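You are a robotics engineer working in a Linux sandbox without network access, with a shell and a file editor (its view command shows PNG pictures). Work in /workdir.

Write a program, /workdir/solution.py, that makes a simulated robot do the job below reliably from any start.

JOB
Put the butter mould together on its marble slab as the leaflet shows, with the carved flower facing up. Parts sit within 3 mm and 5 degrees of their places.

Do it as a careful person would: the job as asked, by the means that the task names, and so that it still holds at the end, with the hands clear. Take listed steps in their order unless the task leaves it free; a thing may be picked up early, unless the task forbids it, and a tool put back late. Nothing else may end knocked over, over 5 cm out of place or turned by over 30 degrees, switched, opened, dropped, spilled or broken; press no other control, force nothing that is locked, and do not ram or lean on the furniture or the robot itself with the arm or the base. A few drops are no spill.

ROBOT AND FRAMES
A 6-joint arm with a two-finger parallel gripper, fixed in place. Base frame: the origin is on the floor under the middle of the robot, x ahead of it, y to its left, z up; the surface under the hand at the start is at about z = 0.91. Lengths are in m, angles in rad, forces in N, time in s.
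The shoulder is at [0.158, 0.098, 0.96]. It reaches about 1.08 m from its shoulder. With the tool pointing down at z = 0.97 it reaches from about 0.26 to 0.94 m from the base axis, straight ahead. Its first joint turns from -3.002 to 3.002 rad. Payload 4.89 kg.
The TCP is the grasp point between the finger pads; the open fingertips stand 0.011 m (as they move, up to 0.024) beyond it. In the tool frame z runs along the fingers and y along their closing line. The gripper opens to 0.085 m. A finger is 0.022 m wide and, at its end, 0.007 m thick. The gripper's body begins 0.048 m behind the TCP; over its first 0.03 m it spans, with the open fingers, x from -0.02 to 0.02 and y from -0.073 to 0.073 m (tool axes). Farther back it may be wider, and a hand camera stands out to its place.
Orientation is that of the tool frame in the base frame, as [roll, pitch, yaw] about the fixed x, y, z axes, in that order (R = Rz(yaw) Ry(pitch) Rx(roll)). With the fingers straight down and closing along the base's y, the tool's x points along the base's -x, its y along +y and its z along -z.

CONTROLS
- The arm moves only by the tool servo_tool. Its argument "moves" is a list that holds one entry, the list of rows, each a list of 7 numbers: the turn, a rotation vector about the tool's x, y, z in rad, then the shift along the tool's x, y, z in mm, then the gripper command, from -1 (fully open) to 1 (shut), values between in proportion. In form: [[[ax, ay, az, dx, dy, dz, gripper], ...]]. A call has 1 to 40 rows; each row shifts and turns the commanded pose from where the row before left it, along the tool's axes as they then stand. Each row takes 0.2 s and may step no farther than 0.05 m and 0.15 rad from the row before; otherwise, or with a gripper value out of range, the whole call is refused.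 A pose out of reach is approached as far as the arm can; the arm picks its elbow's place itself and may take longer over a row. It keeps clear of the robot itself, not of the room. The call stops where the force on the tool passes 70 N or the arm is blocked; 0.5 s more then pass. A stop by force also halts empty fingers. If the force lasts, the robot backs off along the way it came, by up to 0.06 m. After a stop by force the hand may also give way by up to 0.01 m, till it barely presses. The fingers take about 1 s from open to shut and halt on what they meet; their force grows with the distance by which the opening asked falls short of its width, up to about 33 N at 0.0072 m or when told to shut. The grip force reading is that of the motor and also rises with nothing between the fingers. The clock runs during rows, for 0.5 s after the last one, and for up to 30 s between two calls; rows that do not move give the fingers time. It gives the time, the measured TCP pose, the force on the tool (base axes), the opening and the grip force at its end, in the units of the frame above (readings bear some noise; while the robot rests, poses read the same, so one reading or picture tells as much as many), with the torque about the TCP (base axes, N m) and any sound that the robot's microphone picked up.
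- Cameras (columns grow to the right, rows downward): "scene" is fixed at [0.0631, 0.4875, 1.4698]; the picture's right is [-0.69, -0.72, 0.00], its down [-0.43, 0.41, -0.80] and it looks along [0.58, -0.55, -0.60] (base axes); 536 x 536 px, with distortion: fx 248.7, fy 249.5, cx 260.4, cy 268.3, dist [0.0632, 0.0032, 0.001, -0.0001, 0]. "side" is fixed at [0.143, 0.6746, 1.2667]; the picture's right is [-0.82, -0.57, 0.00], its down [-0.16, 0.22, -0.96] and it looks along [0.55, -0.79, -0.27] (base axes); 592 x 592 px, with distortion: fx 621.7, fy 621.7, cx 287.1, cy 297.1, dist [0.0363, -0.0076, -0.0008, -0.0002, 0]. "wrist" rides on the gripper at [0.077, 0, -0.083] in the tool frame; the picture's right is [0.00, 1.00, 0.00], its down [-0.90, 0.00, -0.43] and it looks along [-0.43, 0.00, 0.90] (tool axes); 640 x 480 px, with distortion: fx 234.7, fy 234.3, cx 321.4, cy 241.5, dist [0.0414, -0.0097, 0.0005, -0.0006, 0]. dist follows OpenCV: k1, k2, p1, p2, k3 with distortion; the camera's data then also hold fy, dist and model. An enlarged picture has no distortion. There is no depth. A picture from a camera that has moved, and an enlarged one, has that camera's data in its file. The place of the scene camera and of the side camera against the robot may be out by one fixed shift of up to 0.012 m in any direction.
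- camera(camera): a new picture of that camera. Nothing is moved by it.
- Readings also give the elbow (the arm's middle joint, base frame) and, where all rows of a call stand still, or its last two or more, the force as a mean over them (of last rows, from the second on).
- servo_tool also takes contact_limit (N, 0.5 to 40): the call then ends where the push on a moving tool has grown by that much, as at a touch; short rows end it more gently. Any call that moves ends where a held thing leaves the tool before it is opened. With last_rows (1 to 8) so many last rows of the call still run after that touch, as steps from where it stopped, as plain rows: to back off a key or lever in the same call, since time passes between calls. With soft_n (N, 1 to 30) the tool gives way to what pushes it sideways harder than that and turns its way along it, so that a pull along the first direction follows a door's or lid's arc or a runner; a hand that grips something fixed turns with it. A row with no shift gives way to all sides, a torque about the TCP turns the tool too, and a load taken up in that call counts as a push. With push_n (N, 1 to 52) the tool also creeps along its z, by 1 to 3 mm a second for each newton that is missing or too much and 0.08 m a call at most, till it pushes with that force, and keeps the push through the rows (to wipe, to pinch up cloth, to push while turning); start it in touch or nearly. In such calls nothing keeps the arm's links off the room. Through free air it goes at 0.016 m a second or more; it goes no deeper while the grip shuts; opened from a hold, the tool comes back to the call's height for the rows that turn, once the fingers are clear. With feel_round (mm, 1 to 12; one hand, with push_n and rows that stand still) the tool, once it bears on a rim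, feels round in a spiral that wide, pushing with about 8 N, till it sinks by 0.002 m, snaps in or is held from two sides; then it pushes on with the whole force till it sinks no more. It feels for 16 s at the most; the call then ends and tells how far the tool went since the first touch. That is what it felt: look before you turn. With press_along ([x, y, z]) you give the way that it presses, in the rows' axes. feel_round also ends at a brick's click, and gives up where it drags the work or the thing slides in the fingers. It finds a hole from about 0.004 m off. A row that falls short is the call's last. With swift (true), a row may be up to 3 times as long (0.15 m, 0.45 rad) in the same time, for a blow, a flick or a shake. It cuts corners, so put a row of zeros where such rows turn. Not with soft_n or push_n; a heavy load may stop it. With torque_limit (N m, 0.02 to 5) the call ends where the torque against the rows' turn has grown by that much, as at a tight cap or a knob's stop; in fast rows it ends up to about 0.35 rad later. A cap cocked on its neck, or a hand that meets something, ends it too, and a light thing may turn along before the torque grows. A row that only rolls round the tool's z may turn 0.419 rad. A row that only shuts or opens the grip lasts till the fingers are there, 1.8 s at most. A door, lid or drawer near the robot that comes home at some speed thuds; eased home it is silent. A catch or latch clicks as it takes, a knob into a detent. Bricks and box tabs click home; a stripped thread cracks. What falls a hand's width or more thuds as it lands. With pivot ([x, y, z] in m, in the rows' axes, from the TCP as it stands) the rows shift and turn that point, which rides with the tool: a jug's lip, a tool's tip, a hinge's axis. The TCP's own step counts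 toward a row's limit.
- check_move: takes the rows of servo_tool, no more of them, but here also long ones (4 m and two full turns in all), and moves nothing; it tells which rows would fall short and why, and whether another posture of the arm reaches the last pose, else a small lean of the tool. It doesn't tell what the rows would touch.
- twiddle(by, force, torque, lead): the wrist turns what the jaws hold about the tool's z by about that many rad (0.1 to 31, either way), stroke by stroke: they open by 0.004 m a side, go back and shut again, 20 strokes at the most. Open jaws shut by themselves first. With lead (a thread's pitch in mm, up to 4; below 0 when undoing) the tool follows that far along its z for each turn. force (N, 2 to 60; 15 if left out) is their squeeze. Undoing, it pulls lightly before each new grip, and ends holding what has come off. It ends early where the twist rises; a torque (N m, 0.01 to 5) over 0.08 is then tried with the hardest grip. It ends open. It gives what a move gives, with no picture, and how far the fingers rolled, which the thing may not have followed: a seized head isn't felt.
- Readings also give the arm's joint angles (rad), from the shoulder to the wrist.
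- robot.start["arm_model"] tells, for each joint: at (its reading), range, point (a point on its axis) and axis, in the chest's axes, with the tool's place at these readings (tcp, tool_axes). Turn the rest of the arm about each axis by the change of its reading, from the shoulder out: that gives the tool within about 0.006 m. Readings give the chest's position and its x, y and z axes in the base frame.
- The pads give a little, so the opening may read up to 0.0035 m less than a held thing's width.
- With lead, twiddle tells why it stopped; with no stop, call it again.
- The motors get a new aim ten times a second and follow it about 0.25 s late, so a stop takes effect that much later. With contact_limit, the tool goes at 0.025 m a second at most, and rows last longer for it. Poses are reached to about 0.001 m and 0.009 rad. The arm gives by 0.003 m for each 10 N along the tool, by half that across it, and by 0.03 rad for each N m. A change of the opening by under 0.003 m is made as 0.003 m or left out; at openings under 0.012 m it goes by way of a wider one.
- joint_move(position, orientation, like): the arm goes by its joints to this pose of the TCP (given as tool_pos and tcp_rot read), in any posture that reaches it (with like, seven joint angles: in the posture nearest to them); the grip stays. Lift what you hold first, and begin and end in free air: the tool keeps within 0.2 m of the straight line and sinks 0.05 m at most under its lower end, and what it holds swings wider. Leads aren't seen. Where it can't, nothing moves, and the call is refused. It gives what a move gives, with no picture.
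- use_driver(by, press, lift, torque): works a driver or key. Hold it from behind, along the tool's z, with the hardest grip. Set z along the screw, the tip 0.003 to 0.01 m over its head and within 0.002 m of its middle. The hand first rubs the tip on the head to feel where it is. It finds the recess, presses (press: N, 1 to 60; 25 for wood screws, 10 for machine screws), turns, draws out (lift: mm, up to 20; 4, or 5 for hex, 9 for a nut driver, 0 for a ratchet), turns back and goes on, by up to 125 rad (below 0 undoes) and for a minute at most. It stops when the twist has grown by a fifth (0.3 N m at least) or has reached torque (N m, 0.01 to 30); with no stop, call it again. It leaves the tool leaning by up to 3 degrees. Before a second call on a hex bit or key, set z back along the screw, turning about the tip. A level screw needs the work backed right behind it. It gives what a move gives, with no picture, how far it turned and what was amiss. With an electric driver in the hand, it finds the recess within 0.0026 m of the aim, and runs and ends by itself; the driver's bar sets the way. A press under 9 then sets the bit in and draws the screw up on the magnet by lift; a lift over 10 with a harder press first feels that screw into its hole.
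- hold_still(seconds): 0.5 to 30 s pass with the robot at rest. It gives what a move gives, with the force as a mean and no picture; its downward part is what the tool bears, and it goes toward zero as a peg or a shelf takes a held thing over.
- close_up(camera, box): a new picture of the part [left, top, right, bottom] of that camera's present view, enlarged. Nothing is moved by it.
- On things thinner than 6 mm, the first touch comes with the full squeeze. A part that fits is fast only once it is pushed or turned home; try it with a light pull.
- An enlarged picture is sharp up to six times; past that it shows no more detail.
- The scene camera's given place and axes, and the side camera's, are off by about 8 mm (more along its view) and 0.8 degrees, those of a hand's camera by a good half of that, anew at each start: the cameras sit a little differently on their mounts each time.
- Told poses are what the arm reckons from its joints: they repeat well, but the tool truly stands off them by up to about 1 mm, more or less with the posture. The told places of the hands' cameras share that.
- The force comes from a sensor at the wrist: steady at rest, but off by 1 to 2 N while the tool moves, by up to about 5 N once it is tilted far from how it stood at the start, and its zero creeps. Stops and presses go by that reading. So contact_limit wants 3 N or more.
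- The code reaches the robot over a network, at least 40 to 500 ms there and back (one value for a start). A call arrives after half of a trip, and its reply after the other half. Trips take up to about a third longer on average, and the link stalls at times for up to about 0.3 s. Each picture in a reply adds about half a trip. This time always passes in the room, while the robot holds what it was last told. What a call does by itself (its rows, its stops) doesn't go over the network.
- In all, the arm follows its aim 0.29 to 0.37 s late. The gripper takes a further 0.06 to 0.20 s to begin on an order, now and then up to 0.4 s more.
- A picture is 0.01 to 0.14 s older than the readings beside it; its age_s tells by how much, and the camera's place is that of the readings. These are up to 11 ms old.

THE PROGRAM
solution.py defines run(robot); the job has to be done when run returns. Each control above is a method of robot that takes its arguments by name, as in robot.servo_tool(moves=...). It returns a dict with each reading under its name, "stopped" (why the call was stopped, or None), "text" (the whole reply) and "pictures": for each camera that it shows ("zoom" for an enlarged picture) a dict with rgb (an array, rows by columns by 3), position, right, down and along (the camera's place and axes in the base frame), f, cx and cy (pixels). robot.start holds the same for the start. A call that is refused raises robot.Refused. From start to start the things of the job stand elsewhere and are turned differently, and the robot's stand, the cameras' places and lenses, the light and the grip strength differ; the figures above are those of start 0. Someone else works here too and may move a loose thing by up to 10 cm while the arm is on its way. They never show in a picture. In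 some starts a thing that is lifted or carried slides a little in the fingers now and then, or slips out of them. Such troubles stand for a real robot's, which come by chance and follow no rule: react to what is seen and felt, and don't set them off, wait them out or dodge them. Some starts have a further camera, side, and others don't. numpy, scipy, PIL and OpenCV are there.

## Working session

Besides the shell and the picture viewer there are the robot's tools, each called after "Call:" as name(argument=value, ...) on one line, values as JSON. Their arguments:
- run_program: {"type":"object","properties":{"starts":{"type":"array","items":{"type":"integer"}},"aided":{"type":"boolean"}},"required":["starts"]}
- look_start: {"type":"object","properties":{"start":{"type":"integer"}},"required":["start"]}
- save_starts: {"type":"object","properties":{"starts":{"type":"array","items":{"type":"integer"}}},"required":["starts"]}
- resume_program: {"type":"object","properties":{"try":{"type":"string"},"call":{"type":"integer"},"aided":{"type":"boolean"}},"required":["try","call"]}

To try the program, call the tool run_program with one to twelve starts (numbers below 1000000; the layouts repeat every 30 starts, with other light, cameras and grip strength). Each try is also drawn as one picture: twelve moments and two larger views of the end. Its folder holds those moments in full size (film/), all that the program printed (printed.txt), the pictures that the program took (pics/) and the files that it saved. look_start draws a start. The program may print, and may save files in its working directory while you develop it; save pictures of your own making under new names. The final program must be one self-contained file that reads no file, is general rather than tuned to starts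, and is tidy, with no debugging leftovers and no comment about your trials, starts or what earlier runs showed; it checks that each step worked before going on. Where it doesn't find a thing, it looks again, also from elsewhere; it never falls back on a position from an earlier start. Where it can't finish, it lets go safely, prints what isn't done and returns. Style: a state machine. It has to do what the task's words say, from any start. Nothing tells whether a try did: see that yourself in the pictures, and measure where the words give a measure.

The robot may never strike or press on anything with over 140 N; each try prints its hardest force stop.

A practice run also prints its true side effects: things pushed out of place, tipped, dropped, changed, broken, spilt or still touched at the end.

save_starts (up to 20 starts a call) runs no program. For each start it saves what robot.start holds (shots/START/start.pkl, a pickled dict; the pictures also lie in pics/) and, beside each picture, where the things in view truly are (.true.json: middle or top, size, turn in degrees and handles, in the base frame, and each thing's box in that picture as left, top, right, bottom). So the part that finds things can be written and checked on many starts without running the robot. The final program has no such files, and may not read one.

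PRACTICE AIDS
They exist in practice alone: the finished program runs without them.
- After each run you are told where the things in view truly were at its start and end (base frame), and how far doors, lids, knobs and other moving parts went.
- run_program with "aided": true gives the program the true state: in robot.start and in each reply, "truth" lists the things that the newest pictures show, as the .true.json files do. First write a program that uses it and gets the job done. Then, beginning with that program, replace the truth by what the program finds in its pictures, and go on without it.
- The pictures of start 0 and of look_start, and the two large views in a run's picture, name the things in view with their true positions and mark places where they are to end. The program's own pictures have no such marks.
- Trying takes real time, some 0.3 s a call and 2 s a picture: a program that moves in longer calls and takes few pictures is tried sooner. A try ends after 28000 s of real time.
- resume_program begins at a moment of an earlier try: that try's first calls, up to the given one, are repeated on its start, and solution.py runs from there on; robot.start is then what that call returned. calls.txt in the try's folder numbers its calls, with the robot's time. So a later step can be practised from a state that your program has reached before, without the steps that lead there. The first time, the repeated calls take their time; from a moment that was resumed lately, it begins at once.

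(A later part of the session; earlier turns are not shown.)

```bash
cd /workdir && cat src/d_vision.py src/e_find.py
```

```text
# ---------------------------------------------------------------- pictures and pose fitting

COUNTER = 0.91
BOARD, RAILS = 10 * MM, 27 * MM  # tops of the boards, and of the rails that hide a standing wall's foot
WHITE = 210.0
Fit = collections.namedtuple("Fit", "pose share evidence")


def camera_pose(picture):
    axes = np.transpose([picture["right"], picture["down"], picture["along"]])
    return pose(picture["position"], Rotation.from_matrix(axes).as_matrix())


class Mount:
    """Where the hand camera sits on the tool, as told and how far it truly is off that, and its white."""

    def __init__(self, told):
        self.told, self.error, self.white = told, np.eye(4), np.full(3, WHITE)

    def balance(self, views):
        colours = np.concatenate([view.rgb[::2, ::2][view.free[::2, ::2] > 0] for view in views])
        bright = whiteness(colours) > np.percentile(whiteness(colours), 99)
        self.white = self.white * np.median(colours[bright], 0) / WHITE


class View:
    """A picture of the hand camera without distortion, with a mask of what the hand leaves free."""

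    def __init__(self, picture, mount, width):
        self.mount, self.told = mount, camera_pose(picture)
        self.focal = np.array([picture["f"], picture.get("fy", picture["f"])])
        self.centre = np.array([picture["cx"], picture["cy"]])
        rgb = (picture["rgb"] * (WHITE / mount.white)).astype(np.float32)
        valid = np.ones(rgb.shape[:2], np.float32)
        if "dist" in picture:
            K = np.vstack([np.c_[np.diag(self.focal), self.centre], Z])
            rgb, valid = (cv2.undistort(image, K, np.array(picture["dist"], float)) for image in (rgb, valid))
        self.rgb = cv2.GaussianBlur(rgb, (0, 0), 0.7)
        hand = self.cover(gripper(round(width / MM)), self.tool)
        self.free = cv2.erode(((valid > 0.99) & ~hand).astype(np.uint8), np.ones((5, 5), np.uint8))

    @property
    def pose(self):
        return self.told @ self.mount.error

    @property
    def tool(self):
        return self.told @ inv(self.mount.told)

    def cover(self, shape, T):
        """The pixels that a shape takes up."""
        mask = np.zeros(self.rgb.shape[:2], np.uint8)
        for low, high in zip(shape.low, shape.high):
            corners = apply(inv(self.pose) @ T, np.array(list(itertools.product(*zip(low, high)))))
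            if corners[:, 2].min() > 0.01:
                cv2.fillConvexPoly(mask, cv2.convexHull(self.pixels(corners).astype(np.int32)), 1)
        return mask > 0

    def pixels(self, points):
        """Pixels of points in the camera's frame."""
        return points[..., :2] / np.maximum(points[..., 2:], 0.005) * self.focal + self.centre

    def project(self, points):
        return self.pixels(apply(inv(self.pose), points))

    @staticmethod
    def sample(image, pixels):
        pixels = np.atleast_3d(pixels).astype(np.float32) if pixels.ndim == 3 else pixels[None].astype(np.float32)
        return cv2.remap(image, pixels[..., 0], pixels[..., 1], cv2.INTER_LINEAR)


def woodiness(rgb):
    return rgb[..., 0] + 0.3 * rgb[..., 1] - 1.3 * rgb[..., 2]


def whiteness(rgb):
    return rgb.min(-1)


class Edges:
    """Where a shape's edges show in a picture, looked for near where a pose puts them."""

    def __init__(self, view, shape, T, reach, others=(), rough=False):
        self.view, self.count = view, 0
        to_camera, eye = inv(view.pose) @ T, apply(inv(T), view.pose[:3, 3])
        outward = shape.faces_a + shape.faces_b
        rays = eye - shape.points
        outline = (rays * shape.faces_a).sum(1) * (rays * shape.faces_b).sum(1) < 0
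        if shape is SLAB:
            outline |= shape.points[:, 2] > -1e-6
        seen = ~shape.hides(shape.points + 1e-4 * outward, eye) & (outline | (not rough))
        if shape in (LONG_WALL, SHORT_WALL) and apply(T, shape.middle)[2] > COUNTER + RAILS:
            seen &= apply(T, shape.points)[:, 2] > COUNTER + RAILS
        for other, place in others:
            between = inv(place) @ T
            seen[seen] = ~other.hides(apply(between, (shape.points + 3e-4 * outward)[seen]), apply(between, eye))
        bulge = np.where(outline[:, None], np.cross(shape.tangents, rays), outward)
        bulge *= (np.sign((bulge * outward).sum(1)) / (norm(bulge, axis=1) + 1e-12))[:, None]
        points = shape.points + shape.rounding * (bulge - outward)
        pixels = view.pixels(apply(to_camera, points))
        along = view.pixels(apply(to_camera, points + 1e-4 * shape.tangents)) - pixels
        length = norm(along, axis=1) + 1e-12
        along /= length[:, None]
        normals = np.c_[-along[:, 1], along[:, 0]]
        out = view.pixels(apply(to_camera, points + 1e-4 * outward)) - pixels
        normals *= np.where((out * normals).sum(1) < 0, -1, 1)[:, None]
        self.scale = view.focal[0] / norm(eye - shape.middle)
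        reach = max(2.0, reach * self.scale)
        for side in (-2, 2):
            seen &= view.sample(view.free, pixels + side * normals)[0] > 0
        self.points, self.outline = points[seen], outline[seen]
        self.normals, pixels, along = normals[seen], pixels[seen], along[seen]
        self.dense = np.minimum(length[seen] * 2 * MM / 1e-4 / 3, 1)
        self.count = len(self.points)
        if not self.count:
            return
        steps = np.arange(-np.ceil(reach) - 1, np.ceil(reach) + 1.1, 0.5)
        across = pixels[:, None] + self.normals[:, None] * steps[None, :, None]
        colours = np.mean([view.sample(view.rgb, across + k * along[:, None]) for k in (-1.5, 0, 1.5)], 0)
        tone = whiteness(colours) if shape is SLAB else woodiness(colours)
        falling = tone[:, :-2] - tone[:, 2:]
        slope = falling if rough else norm(colours[:, 2:] - colours[:, :-2], axis=2)
        slope = slope * (view.sample(view.free, across)[:, 1:-1] > 0)
        steps, rows = steps[2:-2], np.arange(self.count)
        peaks = np.where((slope[:, 1:-1] >= slope[:, :-2]) & (slope[:, 1:-1] >= slope[:, 2:]), slope[:, 1:-1], 0)
        best = np.argmax(peaks * np.exp(-0.5 * (steps / reach) ** 2), 1)
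        before, at, after = (slope[rows, best + k] for k in range(3))
        self.offsets = steps[best] + 0.25 * (before - after) / np.minimum(before - 2 * at + after, -1e-6)
        self.strength = peaks[rows, best]
        self.offsets[self.strength <= 0] = 0
        self.falling = falling[rows, best + 1]
        self.found = pixels + self.normals * self.offsets[:, None]
        self.weights = self.dense * np.clip((self.strength - 3) / 15, 0, 1) * np.where(self.outline, 1, 0.3)

    def misses(self, T):
        """Pixel distances between the edges found and those of a pose."""
        return ((self.view.project(apply(T, self.points)) - self.found) * self.normals).sum(1)

    def hits(self, T):
        """Whether each edge shows where a pose puts it."""
        plain = np.where(self.outline & (self.falling > 3), 1, ramp(self.strength, 6, 16))
        return plain * (np.abs(self.misses(T)) < max(1.2, 0.9 * MM * self.scale))


def descend(groups, misses, size, spread, softness):
    """Robust least squares for a few numbers with a normal prior around zero."""
    weights = np.concatenate([g.weights for g in groups])
    x = np.zeros(size)
    for _ in range(6):
        r = misses(x)
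        J = np.transpose([(misses(x + 1e-6 * e) - r) / 1e-6 for e in np.eye(size)])
        w = weights / (1 + (r / softness) ** 2) / (4 * softness) ** 2
        x -= np.linalg.solve(J.T @ (J * w[:, None]) + np.diag(spread[0] ** -2.0),
                             J.T @ (w * r) + (x + spread[1]) / spread[0] ** 2)
    return x


def fit(shape, guess, views, spread, reach=6 * MM, others=(), frame=None):
    """The pose near a guess that best explains the pictures, and the share of its outline that shows there.

    spread: how far the guess may be off, as shift and turn in a frame (by default the base's axes).
    """
    frame = shift(apply(guess, shape.middle)) if frame is None else frame
    six = np.zeros(6)

    def moved(x):
        return frame @ from_six(x) @ inv(frame) @ guess

    reaches = [reach]
    while reaches[-1] > 1.5 * MM:
        reaches.append(0.6 * reaches[-1])
    for reach in reaches + [1 * MM]:
        groups = [Edges(view, shape, moved(six), reach, others, rough=reach > 1.5 * MM) for view in views]
        groups = [g for g in groups if g.count]
        if not groups:
            return Fit(guess, 0.0, 0.0)
        softness = np.concatenate([np.full(g.count, max(0.5, reach * g.scale / 4)) for g in groups])
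        six += descend(groups, lambda x: np.concatenate([g.misses(moved(six + x)) for g in groups]), 6,
                       (np.array(spread), six), softness)
    T = moved(six)
    hit, dense, outline = (np.concatenate(column) for column in zip(*((g.hits(T), g.dense, g.outline) for g in groups)))
    return Fit(T, (dense * outline) @ hit / (dense @ outline + 10), dense @ (hit - 0.4))


def calibrate(mount, slab, views):
    """Finds the camera's error and the slab's pose from pictures of the slab from several sides."""
    loose = [0.02] * 3 + [0.05] * 3
    seen = [inv(view.pose) @ fit(SLAB, slab, [view], loose, 14 * MM).pose for view in views]
    lever = np.repeat([1, 0.1], 3) / MM

    def misfit(x):
        return np.concatenate([lever * to_six(inv(slab @ from_six(x[6:])) @ view.told @ from_six(x[:6]) @ T)
                               for view, T in zip(views, seen)] + [x[:6] * np.repeat([20, 10], 3)])

    result = least_squares(misfit, np.r_[to_six(mount.error), np.zeros(6)], loss="soft_l1", f_scale=0.3, x_scale=MM)
    mount.error = from_six(result.x[:6])
    return slab @ from_six(result.x[6:]), np.abs(result.fun).max() * MM


# ---------------------------------------------------------------- finding things on the counter

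CELL = 2 * MM
GRID = np.stack(np.meshgrid(np.arange(0.24, 1.1, CELL), np.arange(-0.6, 0.56, CELL), 0, indexing="ij"), -1)[:, :, 0]
UP_X, UP_Y, UP_Z = turn(-np.pi / 2 * Y), turn(-np.pi / 2 * X), np.eye(4)


def ramp(values, low, high):
    return np.clip((values - low) / (high - low), 0, 1)


def marble(rgb):
    return ramp(whiteness(rgb) / WHITE, 0.55, 0.8)


def pale(rgb):
    red, green, blue = cv2.split(rgb)
    return ramp((green - blue) / WHITE, 0.08, 0.18) * ramp(green / (red + 1), 0.7, 0.79)


def brown(rgb):
    red, green, blue = cv2.split(rgb)
    return ramp((green - blue) / WHITE, 0.06, 0.11) * ramp(green / (red + 1), 0.8, 0.75)


LOOKS = {SLAB: (marble, [UP_Z]), BLOCK: (brown, [UP_Z, UP_Y, UP_X]), COLLAR: (brown, [UP_Z]), PRESSER: (pale, [UP_Z]),
         LONG_WALL: (pale, [UP_Z, UP_Y, UP_X]), SHORT_WALL: (pale, [UP_Z, UP_Y, UP_X])}


def from_above(views, images, level):
    """For each cell of the grid at a height: the sum of what the images show there, and how many show it."""
    total = count = 0
    for view, image in zip(views, images):
        pixels = view.project(GRID + level * Z)
        seen = view.sample(view.free, pixels)
        total, count = total + view.sample(image, pixels) * seen, count + seen
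    return total, count


def standing(shape, rotation):
    """A shape turned, with its middle over the origin and its foot at height zero."""
    T = rotation @ shift(-shape.middle)
    return shift(-apply(T, shape.skin)[:, 2].min() * Z) @ T


def candidates(shape, views, floors):
    """Rough poses at which the pictures agree on a top face of the shape's outline and colour, best first."""
    colour, rests = LOOKS[shape]
    images, found = [colour(view.rgb) for view in views], []
    for rest in (standing(shape, rotation) for rotation in rests):
        top = apply(rest, shape.points)[:, 2].max()
        half = int(norm(apply(rest, shape.points)[:, :2], axis=1).max() / CELL) + 5
        patch = np.mgrid[-half:half + 1, -half:half + 1, :1].reshape(3, -1).T * CELL + (top - MM) * Z
        face = (shape.distance(apply(inv(rest), patch)) < 0).reshape(2 * half + 1, -1)
        ring = ndimage.binary_dilation(face, iterations=4) & ~ndimage.binary_dilation(face)
        kernel = (face / face.sum() - ring / ring.sum()).astype(np.float32)
        angles = np.arange(0, 180, 5)
        kernels = [cv2.warpAffine(kernel, cv2.getRotationMatrix2D((half, half), float(a), 1), kernel.shape)
                   for a in angles]
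        for floor in floors:
            total, count = from_above(views, images, floor + top)
            layer = ((total / (count + 0.3)) ** 2).astype(np.float32)
            scores = np.array([cv2.filter2D(layer, -1, k) for k in kernels])
            best = scores.max(0)
            for i, j in np.argwhere((best == ndimage.maximum_filter(best, 11)) & (best > 0.15)):
                yaw = angles[scores[:, i, j].argmax()] * DEG
                found.append((best[i, j], shift(GRID[i, j] + floor * Z) @ turn(yaw * Z) @ rest))
    return sorted(found, key=lambda item: -item[0])


def about(point, rotation):
    return shift(point) @ turn(rotation) @ shift(-np.asarray(point))


LOOKALIKES = {LONG_WALL: [about(0.033 * Z, np.pi * axis) for axis in (X, Y, Z)],
              SHORT_WALL: [about(0.033 * Z, np.pi / 2 * Y)]}
ROUGH = [0.01] * 3 + [0.15] * 3


def identify(shape, guess, views, others, reach):
    """Like fit, but also tries the ways round that look much alike, and sets a nearly level pose level."""
    first = fit(shape, guess, views, ROUGH, reach, others)
    fits = [fit(shape, first.pose @ flip, views, ROUGH, 5 * MM, others) for flip in LOOKALIKES.get(shape, [])]
    best = max([first] + fits, key=lambda f: f.evidence - 70 * (shape is LONG_WALL and f.pose[2, 2] < -0.7))
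    tilt = np.cross(best.pose[:3, :3] @ up_axis(best.pose), Z)
    if norm(tilt) < 3 * DEG:
        level = about(apply(best.pose, shape.middle), tilt) @ best.pose
        return fit(shape, level, views, ROUGH[:3] + [1e-4, 1e-4, 0.1], 2 * MM, others)
    return best


def flower_sign(T, views):
    """Above zero where the block's upper face shows the flower's dark petals, below zero where it is plain."""
    ring = np.array([[np.cos(a), np.sin(a), 0] for a in np.arange(8) * np.pi / 4])
    sign = 0
    for view in views:
        if apply(inv(T), view.pose[:3, 3])[2] > 0.06:
            petals, wood = (np.median(view.sample(view.rgb, view.project(apply(T, (radius * ring + 18 * Z) * MM)))[..., 0])
                            for radius in (10.5, 17))
            sign += 0.72 - petals / wood
    return sign


def up_axis(T):
    """A thing's own axis that points up."""
    axis = np.abs(T[2, :3]).argmax()
    return np.eye(3)[axis] * np.sign(T[2, axis])


def gap(shape, T, other, place):
    """The distance between two shapes; below zero they overlap."""
    between = inv(place) @ T
    if norm(apply(between, shape.middle) - other.middle) > (norm(shape.size) + norm(other.size)) / 2 + 0.03:
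        return 0.03
    return min(other.distance(apply(between, shape.skin)).min(), shape.distance(apply(inv(between), other.skin)).min())


def search(shape, views, count, others, floors=(COUNTER, COUNTER + BOARD)):
    """The poses of up to so many things of a shape that stand clear of those already found."""
    def clear(T, things):
        return all(other.distance(apply(inv(place) @ T, core(shape))).min() > 0 for other, place in things)

    guesses = itertools.islice((T for _, T in candidates(shape, views, floors) if clear(T, others)), 8 * count)
    found = []
    for best in sorted((fit(shape, T, views, ROUGH, 8 * MM, others) for T in guesses), key=lambda f: -f.share):
        if best.share > 0.45 and len(found) < count and clear(best.pose, [*others, *found]):
            found.append((shape, identify(shape, best.pose, views, others, 4 * MM).pose))
    return [T for _, T in found]


def core(shape):
    """Points a little inside a shape's edges."""
    return shape.points - 4 * MM * (shape.faces_a + shape.faces_b)


class Ground:
    """A map of the counter: where it is bare, where boards lie on it, and where tall things stand."""

    TOP = COUNTER + 0.23

    def __init__(self, views, things):
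        kinds = []
        for view in views:
            red, green, blue = cv2.split(view.rgb / WHITE)
            unknown = ~ndimage.binary_dilation(np.any([view.cover(*thing) for thing in things], 0), iterations=4)
            board = (blue > 1.15 * red + 0.01) & (green < 0.55)
            wood = (green < 0.85 * red) & (green - blue < 0.085) & (green < 0.5)
            other = self.closed(unknown & ~board & ~wood & (green > 0.13), 15)
            kinds.append(np.float32([unknown & wood & ~other, unknown & board, ~other, other]))
        wood, board, low, other = (from_above(views, images, COUNTER + level)[0]
                                   for images, level in zip(zip(*kinds), (0, 0, 0.075, 0.075)))
        board = self.closed(self.opened(board > np.maximum(wood, 0.5), 5), 21)
        self.bare = self.opened(self.closed(wood > 0.5, 5) & ~board, 5)
        tall = self.opened((low < 0.5) & (other > 0.5) & ~board, 9) & np.maximum.accumulate(self.bare, 0)
        tall = self.opened(self.closed(tall, 25), 19)
        self.level = COUNTER + BOARD * ndimage.binary_dilation(board, iterations=2)
        self.room = ndimage.distance_transform_edt(~tall) * CELL

    @staticmethod
    def closed(mask, size):
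        return ndimage.minimum_filter(ndimage.maximum_filter(mask, size), size)

    @staticmethod
    def opened(mask, size):
        return ndimage.maximum_filter(ndimage.minimum_filter(mask, size), size)

    @staticmethod
    def cells(points):
        index = np.round((points[:, :2] - GRID[0, 0, :2]) / CELL).astype(int)
        return tuple(np.clip(index, 0, np.array(GRID.shape[:2]) - 1).T)

    def height(self, points):
        return points[:, 2] - self.level[self.cells(points)]

    def distance(self, points):
        """How far points are from the tall things."""
        return np.hypot(self.room[self.cells(points)], np.maximum(points[:, 2] - self.TOP, 0))
```

```bash
cd /workdir && cat src/f_plan.py
```

```text
# ---------------------------------------------------------------- grips and ways

Grip = collections.namedtuple("Grip", "tool width opening")
Place = collections.namedtuple("Place", "name shape pose entry drop", defaults=[0])
HALF_TURN = turn(np.pi * Z)
RELEASE = 7 * MM

# The leaflet's order. Poses are in the slab's frame. Entry is the height over its place at which a part meets the
# others; drop is the height at which the fingers have to let go of it.
PLACES = [Place("flower block", BLOCK, np.eye(4), 8 * MM)]
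PLACES += [Place("long wall", LONG_WALL, side @ shift([0, 32 * MM, -GROOVE * MM]), (18 + GROOVE) * MM)
           for side in (np.eye(4), HALF_TURN)]
PLACES += [Place("short wall", SHORT_WALL, side @ shift([55 * MM, 0, -GROOVE * MM]) @ turn(np.pi / 2 * Z), 66 * MM)
           for side in (np.eye(4), HALF_TURN)]
PLACES += [Place("collar", COLLAR, shift((50 - GROOVE) * MM * Z), 16 * MM, 10 * MM),
           Place("presser", PRESSER, shift(18 * MM * Z), (48 - GROOVE) * MM)]


class Part:
    """A thing on the counter, with the place in the mould that it has been seen to fill."""

    def __init__(self, shape, T):
        self.shape, self.pose, self.place = shape, T, None

    def __iter__(self):
        return iter((self.shape, self.pose))

    @property
    def middle(self):
        return apply(self.pose, self.shape.middle)

    @property
    def up(self):
        return up_axis(self.pose)


def make_grip(tip, closing, approach, width, spare):
    """A grip in a part's frame, from the point between the fingertips (mm, like width and spare)."""
    tcp = np.asarray(tip) * MM - approach * fingertip(width * MM)
    tool = pose(tcp, np.transpose([np.cross(closing, approach), closing, approach]))
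    return Grip(tool, width * MM, min(width + spare, 85) * MM)


def upright_grips(shape, pitches=(0, 15, -15, 30, -30)):
    """Grips from above, the better ones first."""
    spots, width, spares = {
        BLOCK: ([(x, 0, 5) for x in (0, 15, -15, 28, -28)], 50, (16, 9)),
        LONG_WALL: ([(x, 0, 55.5) for x in (20, 0, 32, -20, -32)], 12, (16, 8)),
        SHORT_WALL: ([(0, 0, 44), (0, 0, 50)], 10, (16, 7)),
        COLLAR: ([(0, 45, 8), (0, -45, 8)], 12, (16, 8)),
        PRESSER: ([(0, 0, 62)], 35, (20,))}[shape]
    if shape is LONG_WALL and max(pitches) > 30:
        spots += [(56, 0, 55.5), (-56, 0, 55.5)]
    for pitch, spot, spare in itertools.product(np.array(pitches) * DEG, spots, spares):
        tip = spot + 11 * abs(np.sin(pitch)) * Z
        grip = make_grip(tip, -Y, -np.cos(pitch) * Z - np.sin(pitch) * X, width, spare)
        yield grip
        yield grip._replace(tool=about(shape.middle * Z, np.pi * Z) @ grip.tool)


def turning_grips(shape, up, then):
    """Slanted grips that hold a part both with one axis up and, after a quarter turn, with another."""
    body = shape.high[:2].max(0), shape.low[:2].min(0)
    middle, half = (body[0] + body[1]) / 2 / MM, (body[0] - body[1]) / 2 / MM
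    closing = np.cross(up, then)
    width = round(2 * abs(half @ closing))
    for depth, inset, slant, spare, sign in itertools.product(
            (20, 12, 8, 5, 2, 0), (45, 25, 13), np.array([45, 35, 55]) * DEG, (18, 9), (1, -1)):
        tip = middle + up * (abs(half @ up) - depth) + then * (abs(half @ then) - inset)
        if depth < 2 * abs(half @ up) - 6 and inset < abs(half @ then):
            yield make_grip(tip, sign * closing, -np.cos(slant) * up - np.sin(slant) * then, width, spare)


def next_up(part):
    """The axes that may point up after the next quarter turn of a part that has to be set upright."""
    if part.shape is SHORT_WALL:
        return [Z, -Z]
    return [Z] if part.up[0] else [X, -X]


class Planner:
    """Chooses poses and ways that the arm reaches and that keep clear of everything known."""

    LIFT = 0.08

    def __init__(self, arm):
        self.arm, self.ground, self.things = arm, None, []
        self.avoid = []  # tool poses at which the hand met something unseen

    def others(self, thing):
        return [other for other in self.things if other is not thing]

    def reach(self, tool):
        return self.arm.kinematics.solve(tool, self.arm.joints)

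    def margin(self, shape, T, skip=None, room=4 * MM):
        """Above 1 where a shape has all the room that it should have, below 0 where it collides."""
        points = apply(T, shape.skin)
        margins = [self.ground.height(points).min() / (room / 2), self.ground.distance(points).min() / (15 * MM)]
        return min(margins + [gap(shape, T, *thing) / room for thing in self.others(skip)])

    def tool_margin(self, tool, opening, skip=None, room=4 * MM):
        """The margin of the hand and of the arm behind it."""
        joints = self.reach(tool)
        if joints is None:
            return -np.inf
        _, axes, points = self.arm.kinematics.forward(joints)
        corners = [*points[2:5], points[5] - 0.1 * axes[5], points[5]]
        links = np.concatenate([np.linspace(a, b, 6) for a, b in zip(corners, corners[1:])])
        free = [self.ground.distance(links), self.ground.height(links)]
        free += [shape.distance(apply(inv(T), links)) for shape, T in self.things]
        return min((np.min(free) - 0.05) / (15 * MM), self.margin(gripper(round(opening / MM)), tool, skip, room))

    def lifts(self, tool):
        """Two tool poses on the way up from a grip; the upper lies nearer to the base where the arm needs that."""
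        tops = [shift(self.LIFT * Z - pull * outward(tool[:3, 3])) @ tool for pull in (0, 0.015, 0.03, 0.05)]
        return shift(0.025 * Z) @ tool, next((top for top in tops if self.reach(top) is not None), tops[0])

    def grip_margin(self, part, grip, T, opening, enough):
        """The margin of a grip on a part at a pose, and on the way down to it."""
        tool = T @ grip.tool
        margin = self.tool_margin(tool, grip.width, part)
        if margin <= enough or any(apart(tool, other)[0] < 0.02 and apart(tool, other)[1] < 0.2 for other in self.avoid):
            return -np.inf
        low, top = self.lifts(tool)
        for stop in (tool, low, top):
            margin = min(margin, self.tool_margin(stop, opening, part))
            if margin <= enough:
                return margin
        if norm((top - low)[:2, 3]) > MM:
            margin = min(margin, *(self.margin(part.shape, blend(low, top, share) @ inv(grip.tool), part)
                                   for share in (0.3, 0.6, 1)))
        return margin

    def choose(self, part, options):
        """Of grips, each with some goals: the first pair that leaves room at both ends, else the roomiest, or None."""
        best, choice = 0.3, None
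        for grip, goals in options:
            if gap(gripper(round(grip.width / MM)), grip.tool, part.shape, np.eye(4)) < -0.8 * MM:
                continue
            taking = self.grip_margin(part, grip, part.pose, grip.opening, best)
            for goal in goals if taking > best else ():
                margin = min(taking, self.grip_margin(part, grip, goal, grip.width + RELEASE, best))
                if margin > best:
                    best, choice = margin, (grip, goal)
                if best >= min(taking, 1):
                    break
            if best >= 1:
                break
        return choice

    def free_spots(self, part):
        """Roomy spots of bare counter well within reach."""
        room = ndimage.distance_transform_edt(self.ground.bare)[::10, ::10] * CELL
        spots = GRID[::10, ::10].reshape(-1, 3) + COUNTER * Z
        clear = np.min([shape.distance(apply(inv(T), spots)) for shape, T in self.others(part)], 0)
        room = np.min([room.ravel() + 0.02, clear, self.ground.distance(spots) - 0.02], 0)
        costs = norm(spots - part.middle, axis=1) + 4 * np.maximum(np.abs(norm(spots[:, :2], axis=1) - 0.58) - 0.08, 0)
        costs += 40 * np.maximum(0.11 - room, 0)
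        chosen = []
        for index in np.argsort(costs):
            if len(chosen) < 3 and room[index] > 0.07 and all(norm(spots[index] - spot) > 0.1 for spot in chosen):
                chosen.append(spots[index])
        return chosen

    def resting_poses(self, part, up):
        """Poses on free spots with an axis of the part pointing up, those that need the least turning first."""
        rest = standing(part.shape, pose(axes=Rotation.align_vectors([Z], [up])[0].as_matrix()))
        turned = sorted((turn(yaw * DEG * Z) @ rest for yaw in range(0, 360, 45)), key=lambda T: apart(T, part.pose)[1])
        poses = [shift(spot) @ T for spot in self.free_spots(part) for T in turned]
        return [T for T in poses if self.margin(part.shape, shift(5 * MM * Z) @ T, part) >= 1]

    def way(self, goal, load=None, held=None):
        """Corners of the lowest and shortest way to a tool pose that is free; else of the roomiest."""
        start, best, choice = self.arm.aim, -np.inf, None
        ways = [[goal]]
        for lift, pull in sorted(itertools.product((0, 0.04, 0.08, 0.14, 0.2), (0, 0.08, 0.18)), key=sum):
            level = max(start[2, 3], goal[2, 3]) + lift
            ways.append([shift((level - T[2, 3]) * Z - pull * outward(T[:3, 3]) * (norm(T[:2, 3]) > 0.55)) @ T
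                         for T in (start, goal)] + [goal])
        for corners in ways:
            margin = np.inf
            for tool in self.arm.path(corners, 0.03) or [None]:
                margin = -np.inf if tool is None else min(margin, self.tool_margin(tool, self.arm.width, load, 12 * MM))
                if load and margin > best:
                    margin = min(margin, self.margin(load.shape, tool @ held, load, 12 * MM))
                if margin <= best:
                    break
            if margin > best + 0.05:
                best, choice = margin, corners
            if best >= 0.8:
                break
        if choice is None:
            raise Trouble("no way leads there")
        return choice


def outward(point):
    return np.r_[point[:2] / norm(point[:2]), 0]


def leaning(place, yaw, lean):
    """A tool pose that points down, or leans away from the base."""
    return shift(place) @ turn(lean * DEG * np.cross(outward(np.asarray(place)), Z)) @ turn(yaw * DEG * Z) @ DOWN
```

```bash
cd /workdir && cat src/g_job.py
```

```text
# ---------------------------------------------------------------- the job

FLAT = [2 * MM, 2 * MM, 0.5 * MM, 0.003, 0.003, 0.02]  # how far the slab may be off where it was last seen


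class Eye:
    """Takes pictures with the hand camera."""

    LEVEL = COUNTER + 0.3

    def __init__(self, arm, planner):
        self.arm, self.planner = arm, planner
        told = inv(arm.pose) @ camera_pose(arm.robot.start["pictures"]["wrist"])
        along = told[:3, 2] * (1 - Y) / norm(told[:3, 2] * (1 - Y))
        self.mount = Mount(pose(told[:3, 3] * (1 - Y), np.transpose([Y, np.cross(along, Y), along])))
        self.lens = self.view(arm.robot.start["pictures"]["wrist"])

    def view(self, picture, width=None):
        return View(picture, self.mount, self.arm.width if width is None else width)

    def picture(self):
        return self.arm.robot.camera(camera="wrist")["pictures"]["wrist"]

    def pixels(self, tool, points):
        return self.lens.pixels(apply(inv(tool @ self.mount.told @ self.mount.error), points))

    def close_up(self, points, border=16):
        """An enlarged view that takes in some points."""
        pixels, size = self.pixels(self.arm.pose, points), np.array(self.lens.rgb.shape[1::-1])
        low, high = np.clip([pixels.min(0) - border, pixels.max(0) + border], 0, size)
        extent = size * np.clip(((high - low) / size).max(), 1 / 6, 0.9)
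        low = np.clip((low + high - extent) / 2, 0, size - extent)
        box = [int(value) for value in (*low, *(low + extent))]
        return self.view(self.arm.robot.close_up(camera="wrist", box=box)["pictures"]["zoom"])

    def vantage(self, point, offset):
        """A tool pose, above everything, from which the camera sees a point from about a given side."""
        options = []
        for nearer, yaw, lean in itertools.product((0, 0.04, 0.08, 0.13, 0.2), range(-165, 180, 30), (0, 20)):
            eye = point + offset - nearer * outward(point)
            tool = leaning(eye, yaw, lean)
            tool[:3, 3] = np.r_[(eye - tool[:3, :3] @ self.mount.told[:3, 3])[:2], self.LEVEL]
            column, row = (self.pixels(tool, point) - self.lens.centre) / self.lens.focal
            if abs(column) < 0.55 and -0.6 < row < -0.02:
                sight = np.linspace(point, apply(tool, self.mount.told[:3, 3]), 12)[2:]
                hidden = self.planner.ground.distance(sight).min() < 0.01
                options.append((25 * nearer + lean / 30 + 4 * hidden + 0.6 * apart(self.arm.aim, tool)[1], tool))
        for _, tool in sorted(options, key=lambda option: option[0]):
            if self.planner.reach(tool) is not None:
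                return tool
        raise Trouble("a part is too far away to look at")


class Job:
    """The state machine: each state is a method that returns the next state, or None at the end."""

    # Tool x, y, yaw and lean for the pictures that map the counter.
    SURVEY = [(0.72, -0.2, 90, 0), (0.5, -0.28, 0, 0), (0.5, 0, 0, 0), (0.5, 0.28, 0, 0), (0.78, -0.02, 0, 0),
              (0.74, 0.2, -90, 0), (0.88, 0.05, -130, 20), (0.87, -0.17, -170, 20)]
    # Sideways steps (mm, along and across a part) that are tried when it stands on a rim.
    NUDGES = [(0, 0), (0, 0.9), (0, -0.9), (1, 0), (-1, 0), (1, 0.9), (-1, -0.9), (-1, 0.9), (1, -0.9),
              (0, 1.8), (0, -1.8), (2, 0), (-2, 0), (2, 1), (-2, -1), (-2, 1), (2, -1)]
    MOST_TROUBLES, MOST_GRIPS = 14, 30

    def __init__(self, robot):
        self.arm = Arm(robot)
        self.planner = Planner(self.arm)
        self.eye = Eye(self.arm, self.planner)
        self.slab, self.parts = None, []
        self.part = self.place = self.grip = None  # what is being worked on
        self.held = None  # the part's pose in the tool frame, while the fingers hold it
        self.goal = None  # where it is to go: in the slab's frame if it has a place, else in the base frame
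        self.seat = None  # the same in the frame of the arm's readings
        self.awkward = None  # where a part stood for which there was no grip
        self.troubles = self.grips = self.surveys = 0

    def run(self):
        state = self.survey
        while state:
            try:
                state = state()
            except (Trouble, self.arm.robot.Refused) as trouble:
                print(f"{state.__name__}: {trouble}")
                self.troubles += 1
                self.arm.aim = self.arm.pose
                if state in (self.let_go, self.finish):
                    break
                state = self.recover if self.troubles < self.MOST_TROUBLES else self.let_go
        for place in self.open_places():
            print(f"Not done: the {place.name} is not in its place.")

    # ---- helpers

    def open_places(self):
        return [place for place in PLACES if not any(part.place is place for part in self.parts)]

    def travel(self, goal):
        load = self.part if self.held is not None else None
        arrived = self.arm.swing(self.planner.way(goal, load, self.held), 0.03 if load else 0.04)
        if load:
            self.feel_hold()
        if not arrived:
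            raise Trouble("the arm was stopped on its way")

    def lift(self):
        low, top = self.planner.lifts(self.arm.aim)
        self.arm.slide(low, 0.007)
        self.arm.slide(top, 0.015)

    def rise(self):
        """Goes up to the level for looking, and nearer to the base where the arm needs that."""
        for level in (min(self.arm.pose[2, 3] + 0.07, Eye.LEVEL), Eye.LEVEL):
            goals = [shift((level - self.arm.aim[2, 3]) * Z - pull * outward(self.arm.aim[:3, 3])) @ self.arm.aim
                     for pull in np.arange(0, 0.2, 0.02)]
            self.arm.slide(next((goal for goal in goals if self.planner.reach(goal) is not None), goals[0]), 0.04)

    def feel_hold(self):
        self.part.pose = self.arm.pose @ self.held
        if self.arm.width < 5 * MM:
            self.held = None
            raise Trouble("the part has slipped out of the fingers")

    def look_at_hold(self, view):
        """Measures how the part sits between the fingers: nearly as it was gripped, unless it has plainly slid."""
        def measure(held, along, pitch, reach):
            spread = [2 * along, 0.5 * MM, along, 0.006, pitch, 0.006]
            return fit(self.part.shape, view.tool @ held, [view], spread, reach, frame=view.tool)

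        seen = measure(self.held, 0.5 * MM, 0.006, 4 * MM)
        if seen.share < 0.8:
            pads = fingertip(self.grip.width) * Z
            starts = [about(pads, pitch * DEG * Y) @ self.held for pitch in (0, 8, -8, 18, -18)]
            slid = max((measure(held, 4 * MM, 0.1, 8 * MM) for held in starts), key=lambda f: f.evidence)
            if slid.share > seen.share + 0.12:
                seen = slid
        if seen.share < 0.4:
            raise Trouble("the part has shifted too far in the fingers")
        self.part.pose, self.held = seen.pose, inv(view.tool) @ seen.pose

    def height(self):
        """How far the held part stands over its seat."""
        return apply(self.arm.pose @ self.held, self.part.shape.middle)[2] - apply(self.seat, self.part.shape.middle)[2]

    def views_of(self, thing, across):
        """Close views of a thing from two opposite sides."""
        views = []
        for side in sorted((across, -across), key=lambda side: (thing.middle - self.arm.aim[:3, 3]) @ side):
            self.travel(self.eye.vantage(thing.middle, 0.11 * side))
            views.append(self.eye.close_up(np.vstack([apply(T, shape.skin) for shape, T in (thing, self.part)])))
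        return views

    def move_slab(self, T):
        for part in self.parts:
            if part.place:
                part.pose = T @ inv(self.slab.pose) @ part.pose
        self.slab.pose = T

    def look_at_slab(self, views, reach=3 * MM):
        seen = fit(SLAB, self.slab.pose, views, FLAT, reach, self.parts)
        if seen.share < 0.65:
            raise Trouble("the slab is no longer where it was seen")
        self.move_slab(seen.pose)

    def seats(self):
        """The open places of the part's kind, each with the ways round in which the part fills it."""
        turns = [np.eye(4)] if self.part.shape is LONG_WALL else [np.eye(4), HALF_TURN]
        return [(place, place.pose @ T) for place in self.open_places() if place.shape is self.part.shape for T in turns]

    def calibrate(self, views):
        """Looks at the slab from four sides, to learn how the camera truly sits and where the slab lies."""
        for slab in search(SLAB, views, 1, []):
            views = []
            for yaw, pitch in ((-100, 15), (0, 25), (0, 0), (100, 15)):
                tool = shift(slab[:3, 3]) @ turn(yaw * DEG * Z) @ DOWN @ turn(pitch * DEG * Y)
                tool = tool @ shift(-apply(self.eye.mount.told, 0.28 * Z))
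                if self.planner.reach(tool) is not None and self.arm.swing([tool]):
                    views.append(self.eye.close_up(apply(slab, SLAB.skin), 30))
            slab, misfit = calibrate(self.eye.mount, slab, views)
            if len(views) > 2 and misfit < 1.5 * MM:
                return slab
        raise Trouble("the slab is not seen clearly")

    # ---- states

    def survey(self):
        """Maps the counter and finds the slab and the loose parts; each time from somewhat other places."""
        self.rise()
        self.arm.opening = 0.085
        aside = 0.03 * np.array([np.cos(2.4 * self.surveys) - 1, np.sin(2.4 * self.surveys), 0])
        self.surveys += 1
        pictures = []
        for x, y, yaw, lean in self.SURVEY:
            stop = leaning([x, y, Eye.LEVEL + 0.01] + aside, yaw, lean)
            if self.planner.reach(stop) is not None and self.arm.swing([stop]):
                pictures.append(self.eye.picture())
        if self.slab is None:
            self.eye.mount.balance([self.eye.view(picture) for picture in pictures])
            self.slab = Part(SLAB, self.calibrate([self.eye.view(picture) for picture in pictures]))
        views = [self.eye.view(picture) for picture in pictures]
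        self.parts = [part for part in self.parts if part.place]
        if fit(SLAB, self.slab.pose, views, FLAT, 3 * MM, self.parts).share < 0.7:
            for T in search(SLAB, views, 1, [], [COUNTER]):
                self.move_slab(min(T, T @ HALF_TURN, key=lambda T: apart(T, self.slab.pose)[1]))
        for floors in ((COUNTER, COUNTER + BOARD), COUNTER + np.array([20, 30, 45, 62, 82]) * MM):
            for shape in (COLLAR, BLOCK, PRESSER, LONG_WALL, SHORT_WALL):
                count = sum(place.shape is shape for place in PLACES) - sum(part.shape is shape for part in self.parts)
                if count:
                    self.parts += [Part(shape, T) for T in search(shape, views, count, [self.slab, *self.parts], floors)]
        self.planner.things = [self.slab, *self.parts]
        self.planner.ground = Ground(views, self.planner.things)
        return self.choose

    def choose(self):
        """Takes up the leaflet's next step, with the fitting part that is nearest to the slab."""
        if not self.open_places() or self.grips >= self.MOST_GRIPS:
            return self.finish
        place = self.open_places()[0]
        loose = [part for part in self.parts if part.shape is place.shape and not part.place]
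        if not loose:
            raise Trouble(f"the {place.name} is not in sight")
        self.part = min(loose, key=lambda part: norm(part.middle - self.slab.middle)
                        + (self.awkward is not None and norm(part.middle - self.awkward) < 0.02))
        return self.inspect

    def inspect(self):
        """Looks at the part from both sides, to tell exactly how it stands."""
        part = self.part
        views = self.views_of(part, outward(part.pose[:3, 2 if part.up[1] else 1]))
        seen = identify(part.shape, part.pose, views, self.planner.others(part), 7 * MM)
        if seen.share < 0.5:
            raise Trouble("the part is no longer where it was seen")
        part.pose = seen.pose
        flipped = part.pose @ about(part.shape.middle, np.pi * Y)
        if part.shape is BLOCK and flower_sign(flipped, views) > flower_sign(part.pose, views):
            part.pose = flipped
        if part.shape is SHORT_WALL and part.up[2] < 0:
            part.pose = flipped
        for place, goal in self.seats():
            distance, angle = apart(self.slab.pose @ goal, part.pose)
            if distance < 2.5 * MM and angle < 3 * DEG:
                part.place = place
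                return self.choose
        return self.plan

    def plan(self):
        """Chooses a grip, and where the part goes with it: into the mould, or first to a free spot."""
        part, planner = self.part, self.planner
        if part.up[2] == 1:
            seats = self.seats()
            goals = [self.slab.pose @ shift(place.drop * Z) @ goal for place, goal in seats]
            choice = planner.choose(part, ((grip, goals) for grip in upright_grips(part.shape)))
            if choice:
                self.grip = choice[0]
                self.place, self.goal = next(seat for seat, goal in zip(seats, goals) if goal is choice[1])
                return self.take
            goals = planner.resting_poses(part, Z)
            options = ((grip, goals) for grip in upright_grips(part.shape, (0, 15, -15, 30, -30, 45, -45, 60, -60)))
        else:
            ways = [zip(turning_grips(part.shape, part.up, up), itertools.repeat(planner.resting_poses(part, up)))
                    for up in next_up(part)]
            options = itertools.chain.from_iterable(zip(*ways))
        choice = planner.choose(part, options)
        if choice is None:
            self.awkward = part.middle
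            planner.avoid.clear()
            raise Trouble("no grip leaves room for the hand")
        self.place, (self.grip, self.goal) = None, choice
        return self.take

    def take(self):
        """Grips the part and lifts it, after a last look from close by."""
        arm, part, grip = self.arm, self.part, self.grip
        self.grips += 1
        arm.opening = grip.opening
        self.travel(self.planner.lifts(part.pose @ grip.tool)[1])
        view = self.eye.close_up(apply(part.pose, part.shape.skin))
        spread = [2 * MM, 2 * MM, 0.5 * MM, 0.006, 0.006, 0.03]
        seen = fit(part.shape, part.pose, [view], spread, 4 * MM, self.planner.others(part))
        if seen.share < 0.5:
            raise Trouble("the part is no longer where it was seen")
        part.pose = seen.pose
        goal = arm.pose @ inv(view.tool) @ part.pose @ grip.tool
        low = shift(0.025 * Z) @ goal
        arm.follow(arm.line(arm.aim, low, 0.005) + arm.line(low, goal, 0.003) + [goal], contact_limit=5)
        if apart(arm.pose, goal)[0] > 3.5 * MM:
            self.planner.avoid.append(goal)
            raise Trouble("the fingers met something on their way down")
        arm.set_fingers(0, 5)
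        if abs(arm.width + MM - grip.width) > 3.5 * MM:
            self.planner.avoid.append(goal)
            raise Trouble("the fingers did not close on the part as planned")
        self.held = from_six(to_six(inv(arm.pose) @ goal) * [1, 0, 1, 0, 1, 0]) @ inv(grip.tool)
        self.lift()
        self.feel_hold()
        return self.carry if self.place else self.set_down

    def carry(self):
        """Brings the part over its place and lines it up by sight."""
        arm, part = self.arm, self.part
        hover = shift((self.place.entry + 12 * MM) * Z)
        self.travel(shift(0.02 * Z) @ hover @ self.slab.pose @ self.goal @ inv(self.held))
        for _ in range(5):
            view = self.eye.close_up(apply(self.slab.pose, SLAB.skin))
            self.look_at_hold(view)
            self.look_at_slab([view])
            self.seat = arm.pose @ inv(view.tool) @ self.slab.pose @ self.goal
            tool = shift(self.place.drop * Z) @ self.seat @ inv(self.held)
            if self.planner.tool_margin(tool, self.grip.width + RELEASE, part) < -0.25:
                raise Trouble("the part has slid so far that the hand would not clear the mould")
            distance, angle = apart(arm.pose @ self.held, hover @ self.seat)
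            if distance < 1.5 * MM and angle < 0.7 * DEG:
                break
            arm.slide(hover @ self.seat @ inv(self.held) @ inv(arm.pose) @ arm.aim, 0.008)
            self.feel_hold()
        return self.insert

    def insert(self):
        """Lowers the part by feel; where it meets a rim, it is raised and tried a little to the side."""
        arm, drop = self.arm, self.place.drop
        centre, lowest = arm.aim[:3, 3], self.height()
        nudges = iter(self.NUDGES)
        while True:
            depth = self.height() - (drop or -1.5 * MM)
            through = arm.slide(shift(-depth * Z) @ arm.aim, 0.0012, contact_limit=4)
            self.feel_hold()
            if through or self.height() < drop + 4 * MM:
                return self.release
            if self.height() < lowest - 4 * MM:
                centre, lowest, nudges = arm.aim[:3, 3], self.height(), iter(self.NUDGES)
            nudge = next(nudges, None)
            if nudge is None:
                raise Trouble("the part does not go in")
            raised = shift(3 * MM * Z) @ arm.aim
            aside = (centre - raised[:3, 3]) * (1 - Z) + self.seat[:3, :2] @ nudge * MM
            arm.follow([raised, shift(aside) @ raised, shift(aside) @ raised])

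    def set_down(self):
        """Stands the part on a free spot of the counter."""
        arm = self.arm
        self.seat = self.goal
        self.travel(shift(0.04 * Z) @ self.seat @ inv(self.held))
        if self.troubles == 0 or self.place is None:
            self.look_at_hold(self.eye.close_up(apply(self.part.pose, self.part.shape.skin)))
        arm.slide(shift(0.015 * Z) @ self.seat @ inv(self.held) @ inv(arm.pose) @ arm.aim, 0.008)
        arm.slide(shift(-(self.height() + 6 * MM) * Z) @ arm.aim, 0.001, contact_limit=3)
        self.feel_hold()
        if self.height() > 12 * MM:
            self.planner.avoid.append(self.seat @ inv(self.held))
            raise Trouble("something lies on the free spot")
        self.place = None
        return self.release

    def release(self):
        self.arm.set_fingers(self.grip.width + RELEASE, 4)
        self.held = None
        self.lift()
        return self.check if self.place else self.inspect

    def check(self):
        """Looks from two sides whether the part sits in its place."""
        part = self.part
        part.pose = self.slab.pose @ self.goal
        views = self.views_of(self.slab, outward(part.pose[:3, 1]))
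        self.look_at_slab(views)
        seat = self.slab.pose @ self.goal
        seen = fit(part.shape, seat, views, [3 * MM] * 3 + [0.03] * 3, 2.4 * MM, self.planner.others(part))
        part.pose = seen.pose
        distance, angle = apart(seat, seen.pose)
        if seen.share < 0.4 or distance > 2.8 * MM or angle > 3 * DEG:
            raise Trouble(f"the {self.place.name} does not sit in its place")
        part.place = self.place
        return self.choose

    def recover(self):
        """Backs away, puts down what the hand still holds, and looks at everything anew."""
        arm, part = self.arm, self.part
        if self.held is None or arm.width < 5 * MM:
            self.held = None
            arm.set_fingers(max(arm.width, self.grip.opening if self.grip else 0))
            return self.survey
        self.lift()
        self.feel_hold()
        grip = self.grip._replace(tool=inv(self.held))
        for goal in self.planner.resting_poses(part, part.up):
            if self.planner.grip_margin(part, grip, goal, grip.width + RELEASE, 0.3) > 0.3:
                self.goal = goal
                return self.set_down
        return self.let_go

    def let_go(self):
        """Gives up: lowers what the hand still holds until it rests on something, and opens the fingers."""
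        arm = self.arm
        if self.held is not None:
            arm.slide(shift((COUNTER - arm.aim[2, 3]) * Z) @ arm.aim, 0.003, contact_limit=4)
            self.held = None
        arm.set_fingers(min(arm.width + 12 * MM, 0.085))
        return self.finish

    def finish(self):
        """Takes the hand clear."""
        self.rise()


def run(robot):
    Job(robot).run()
```

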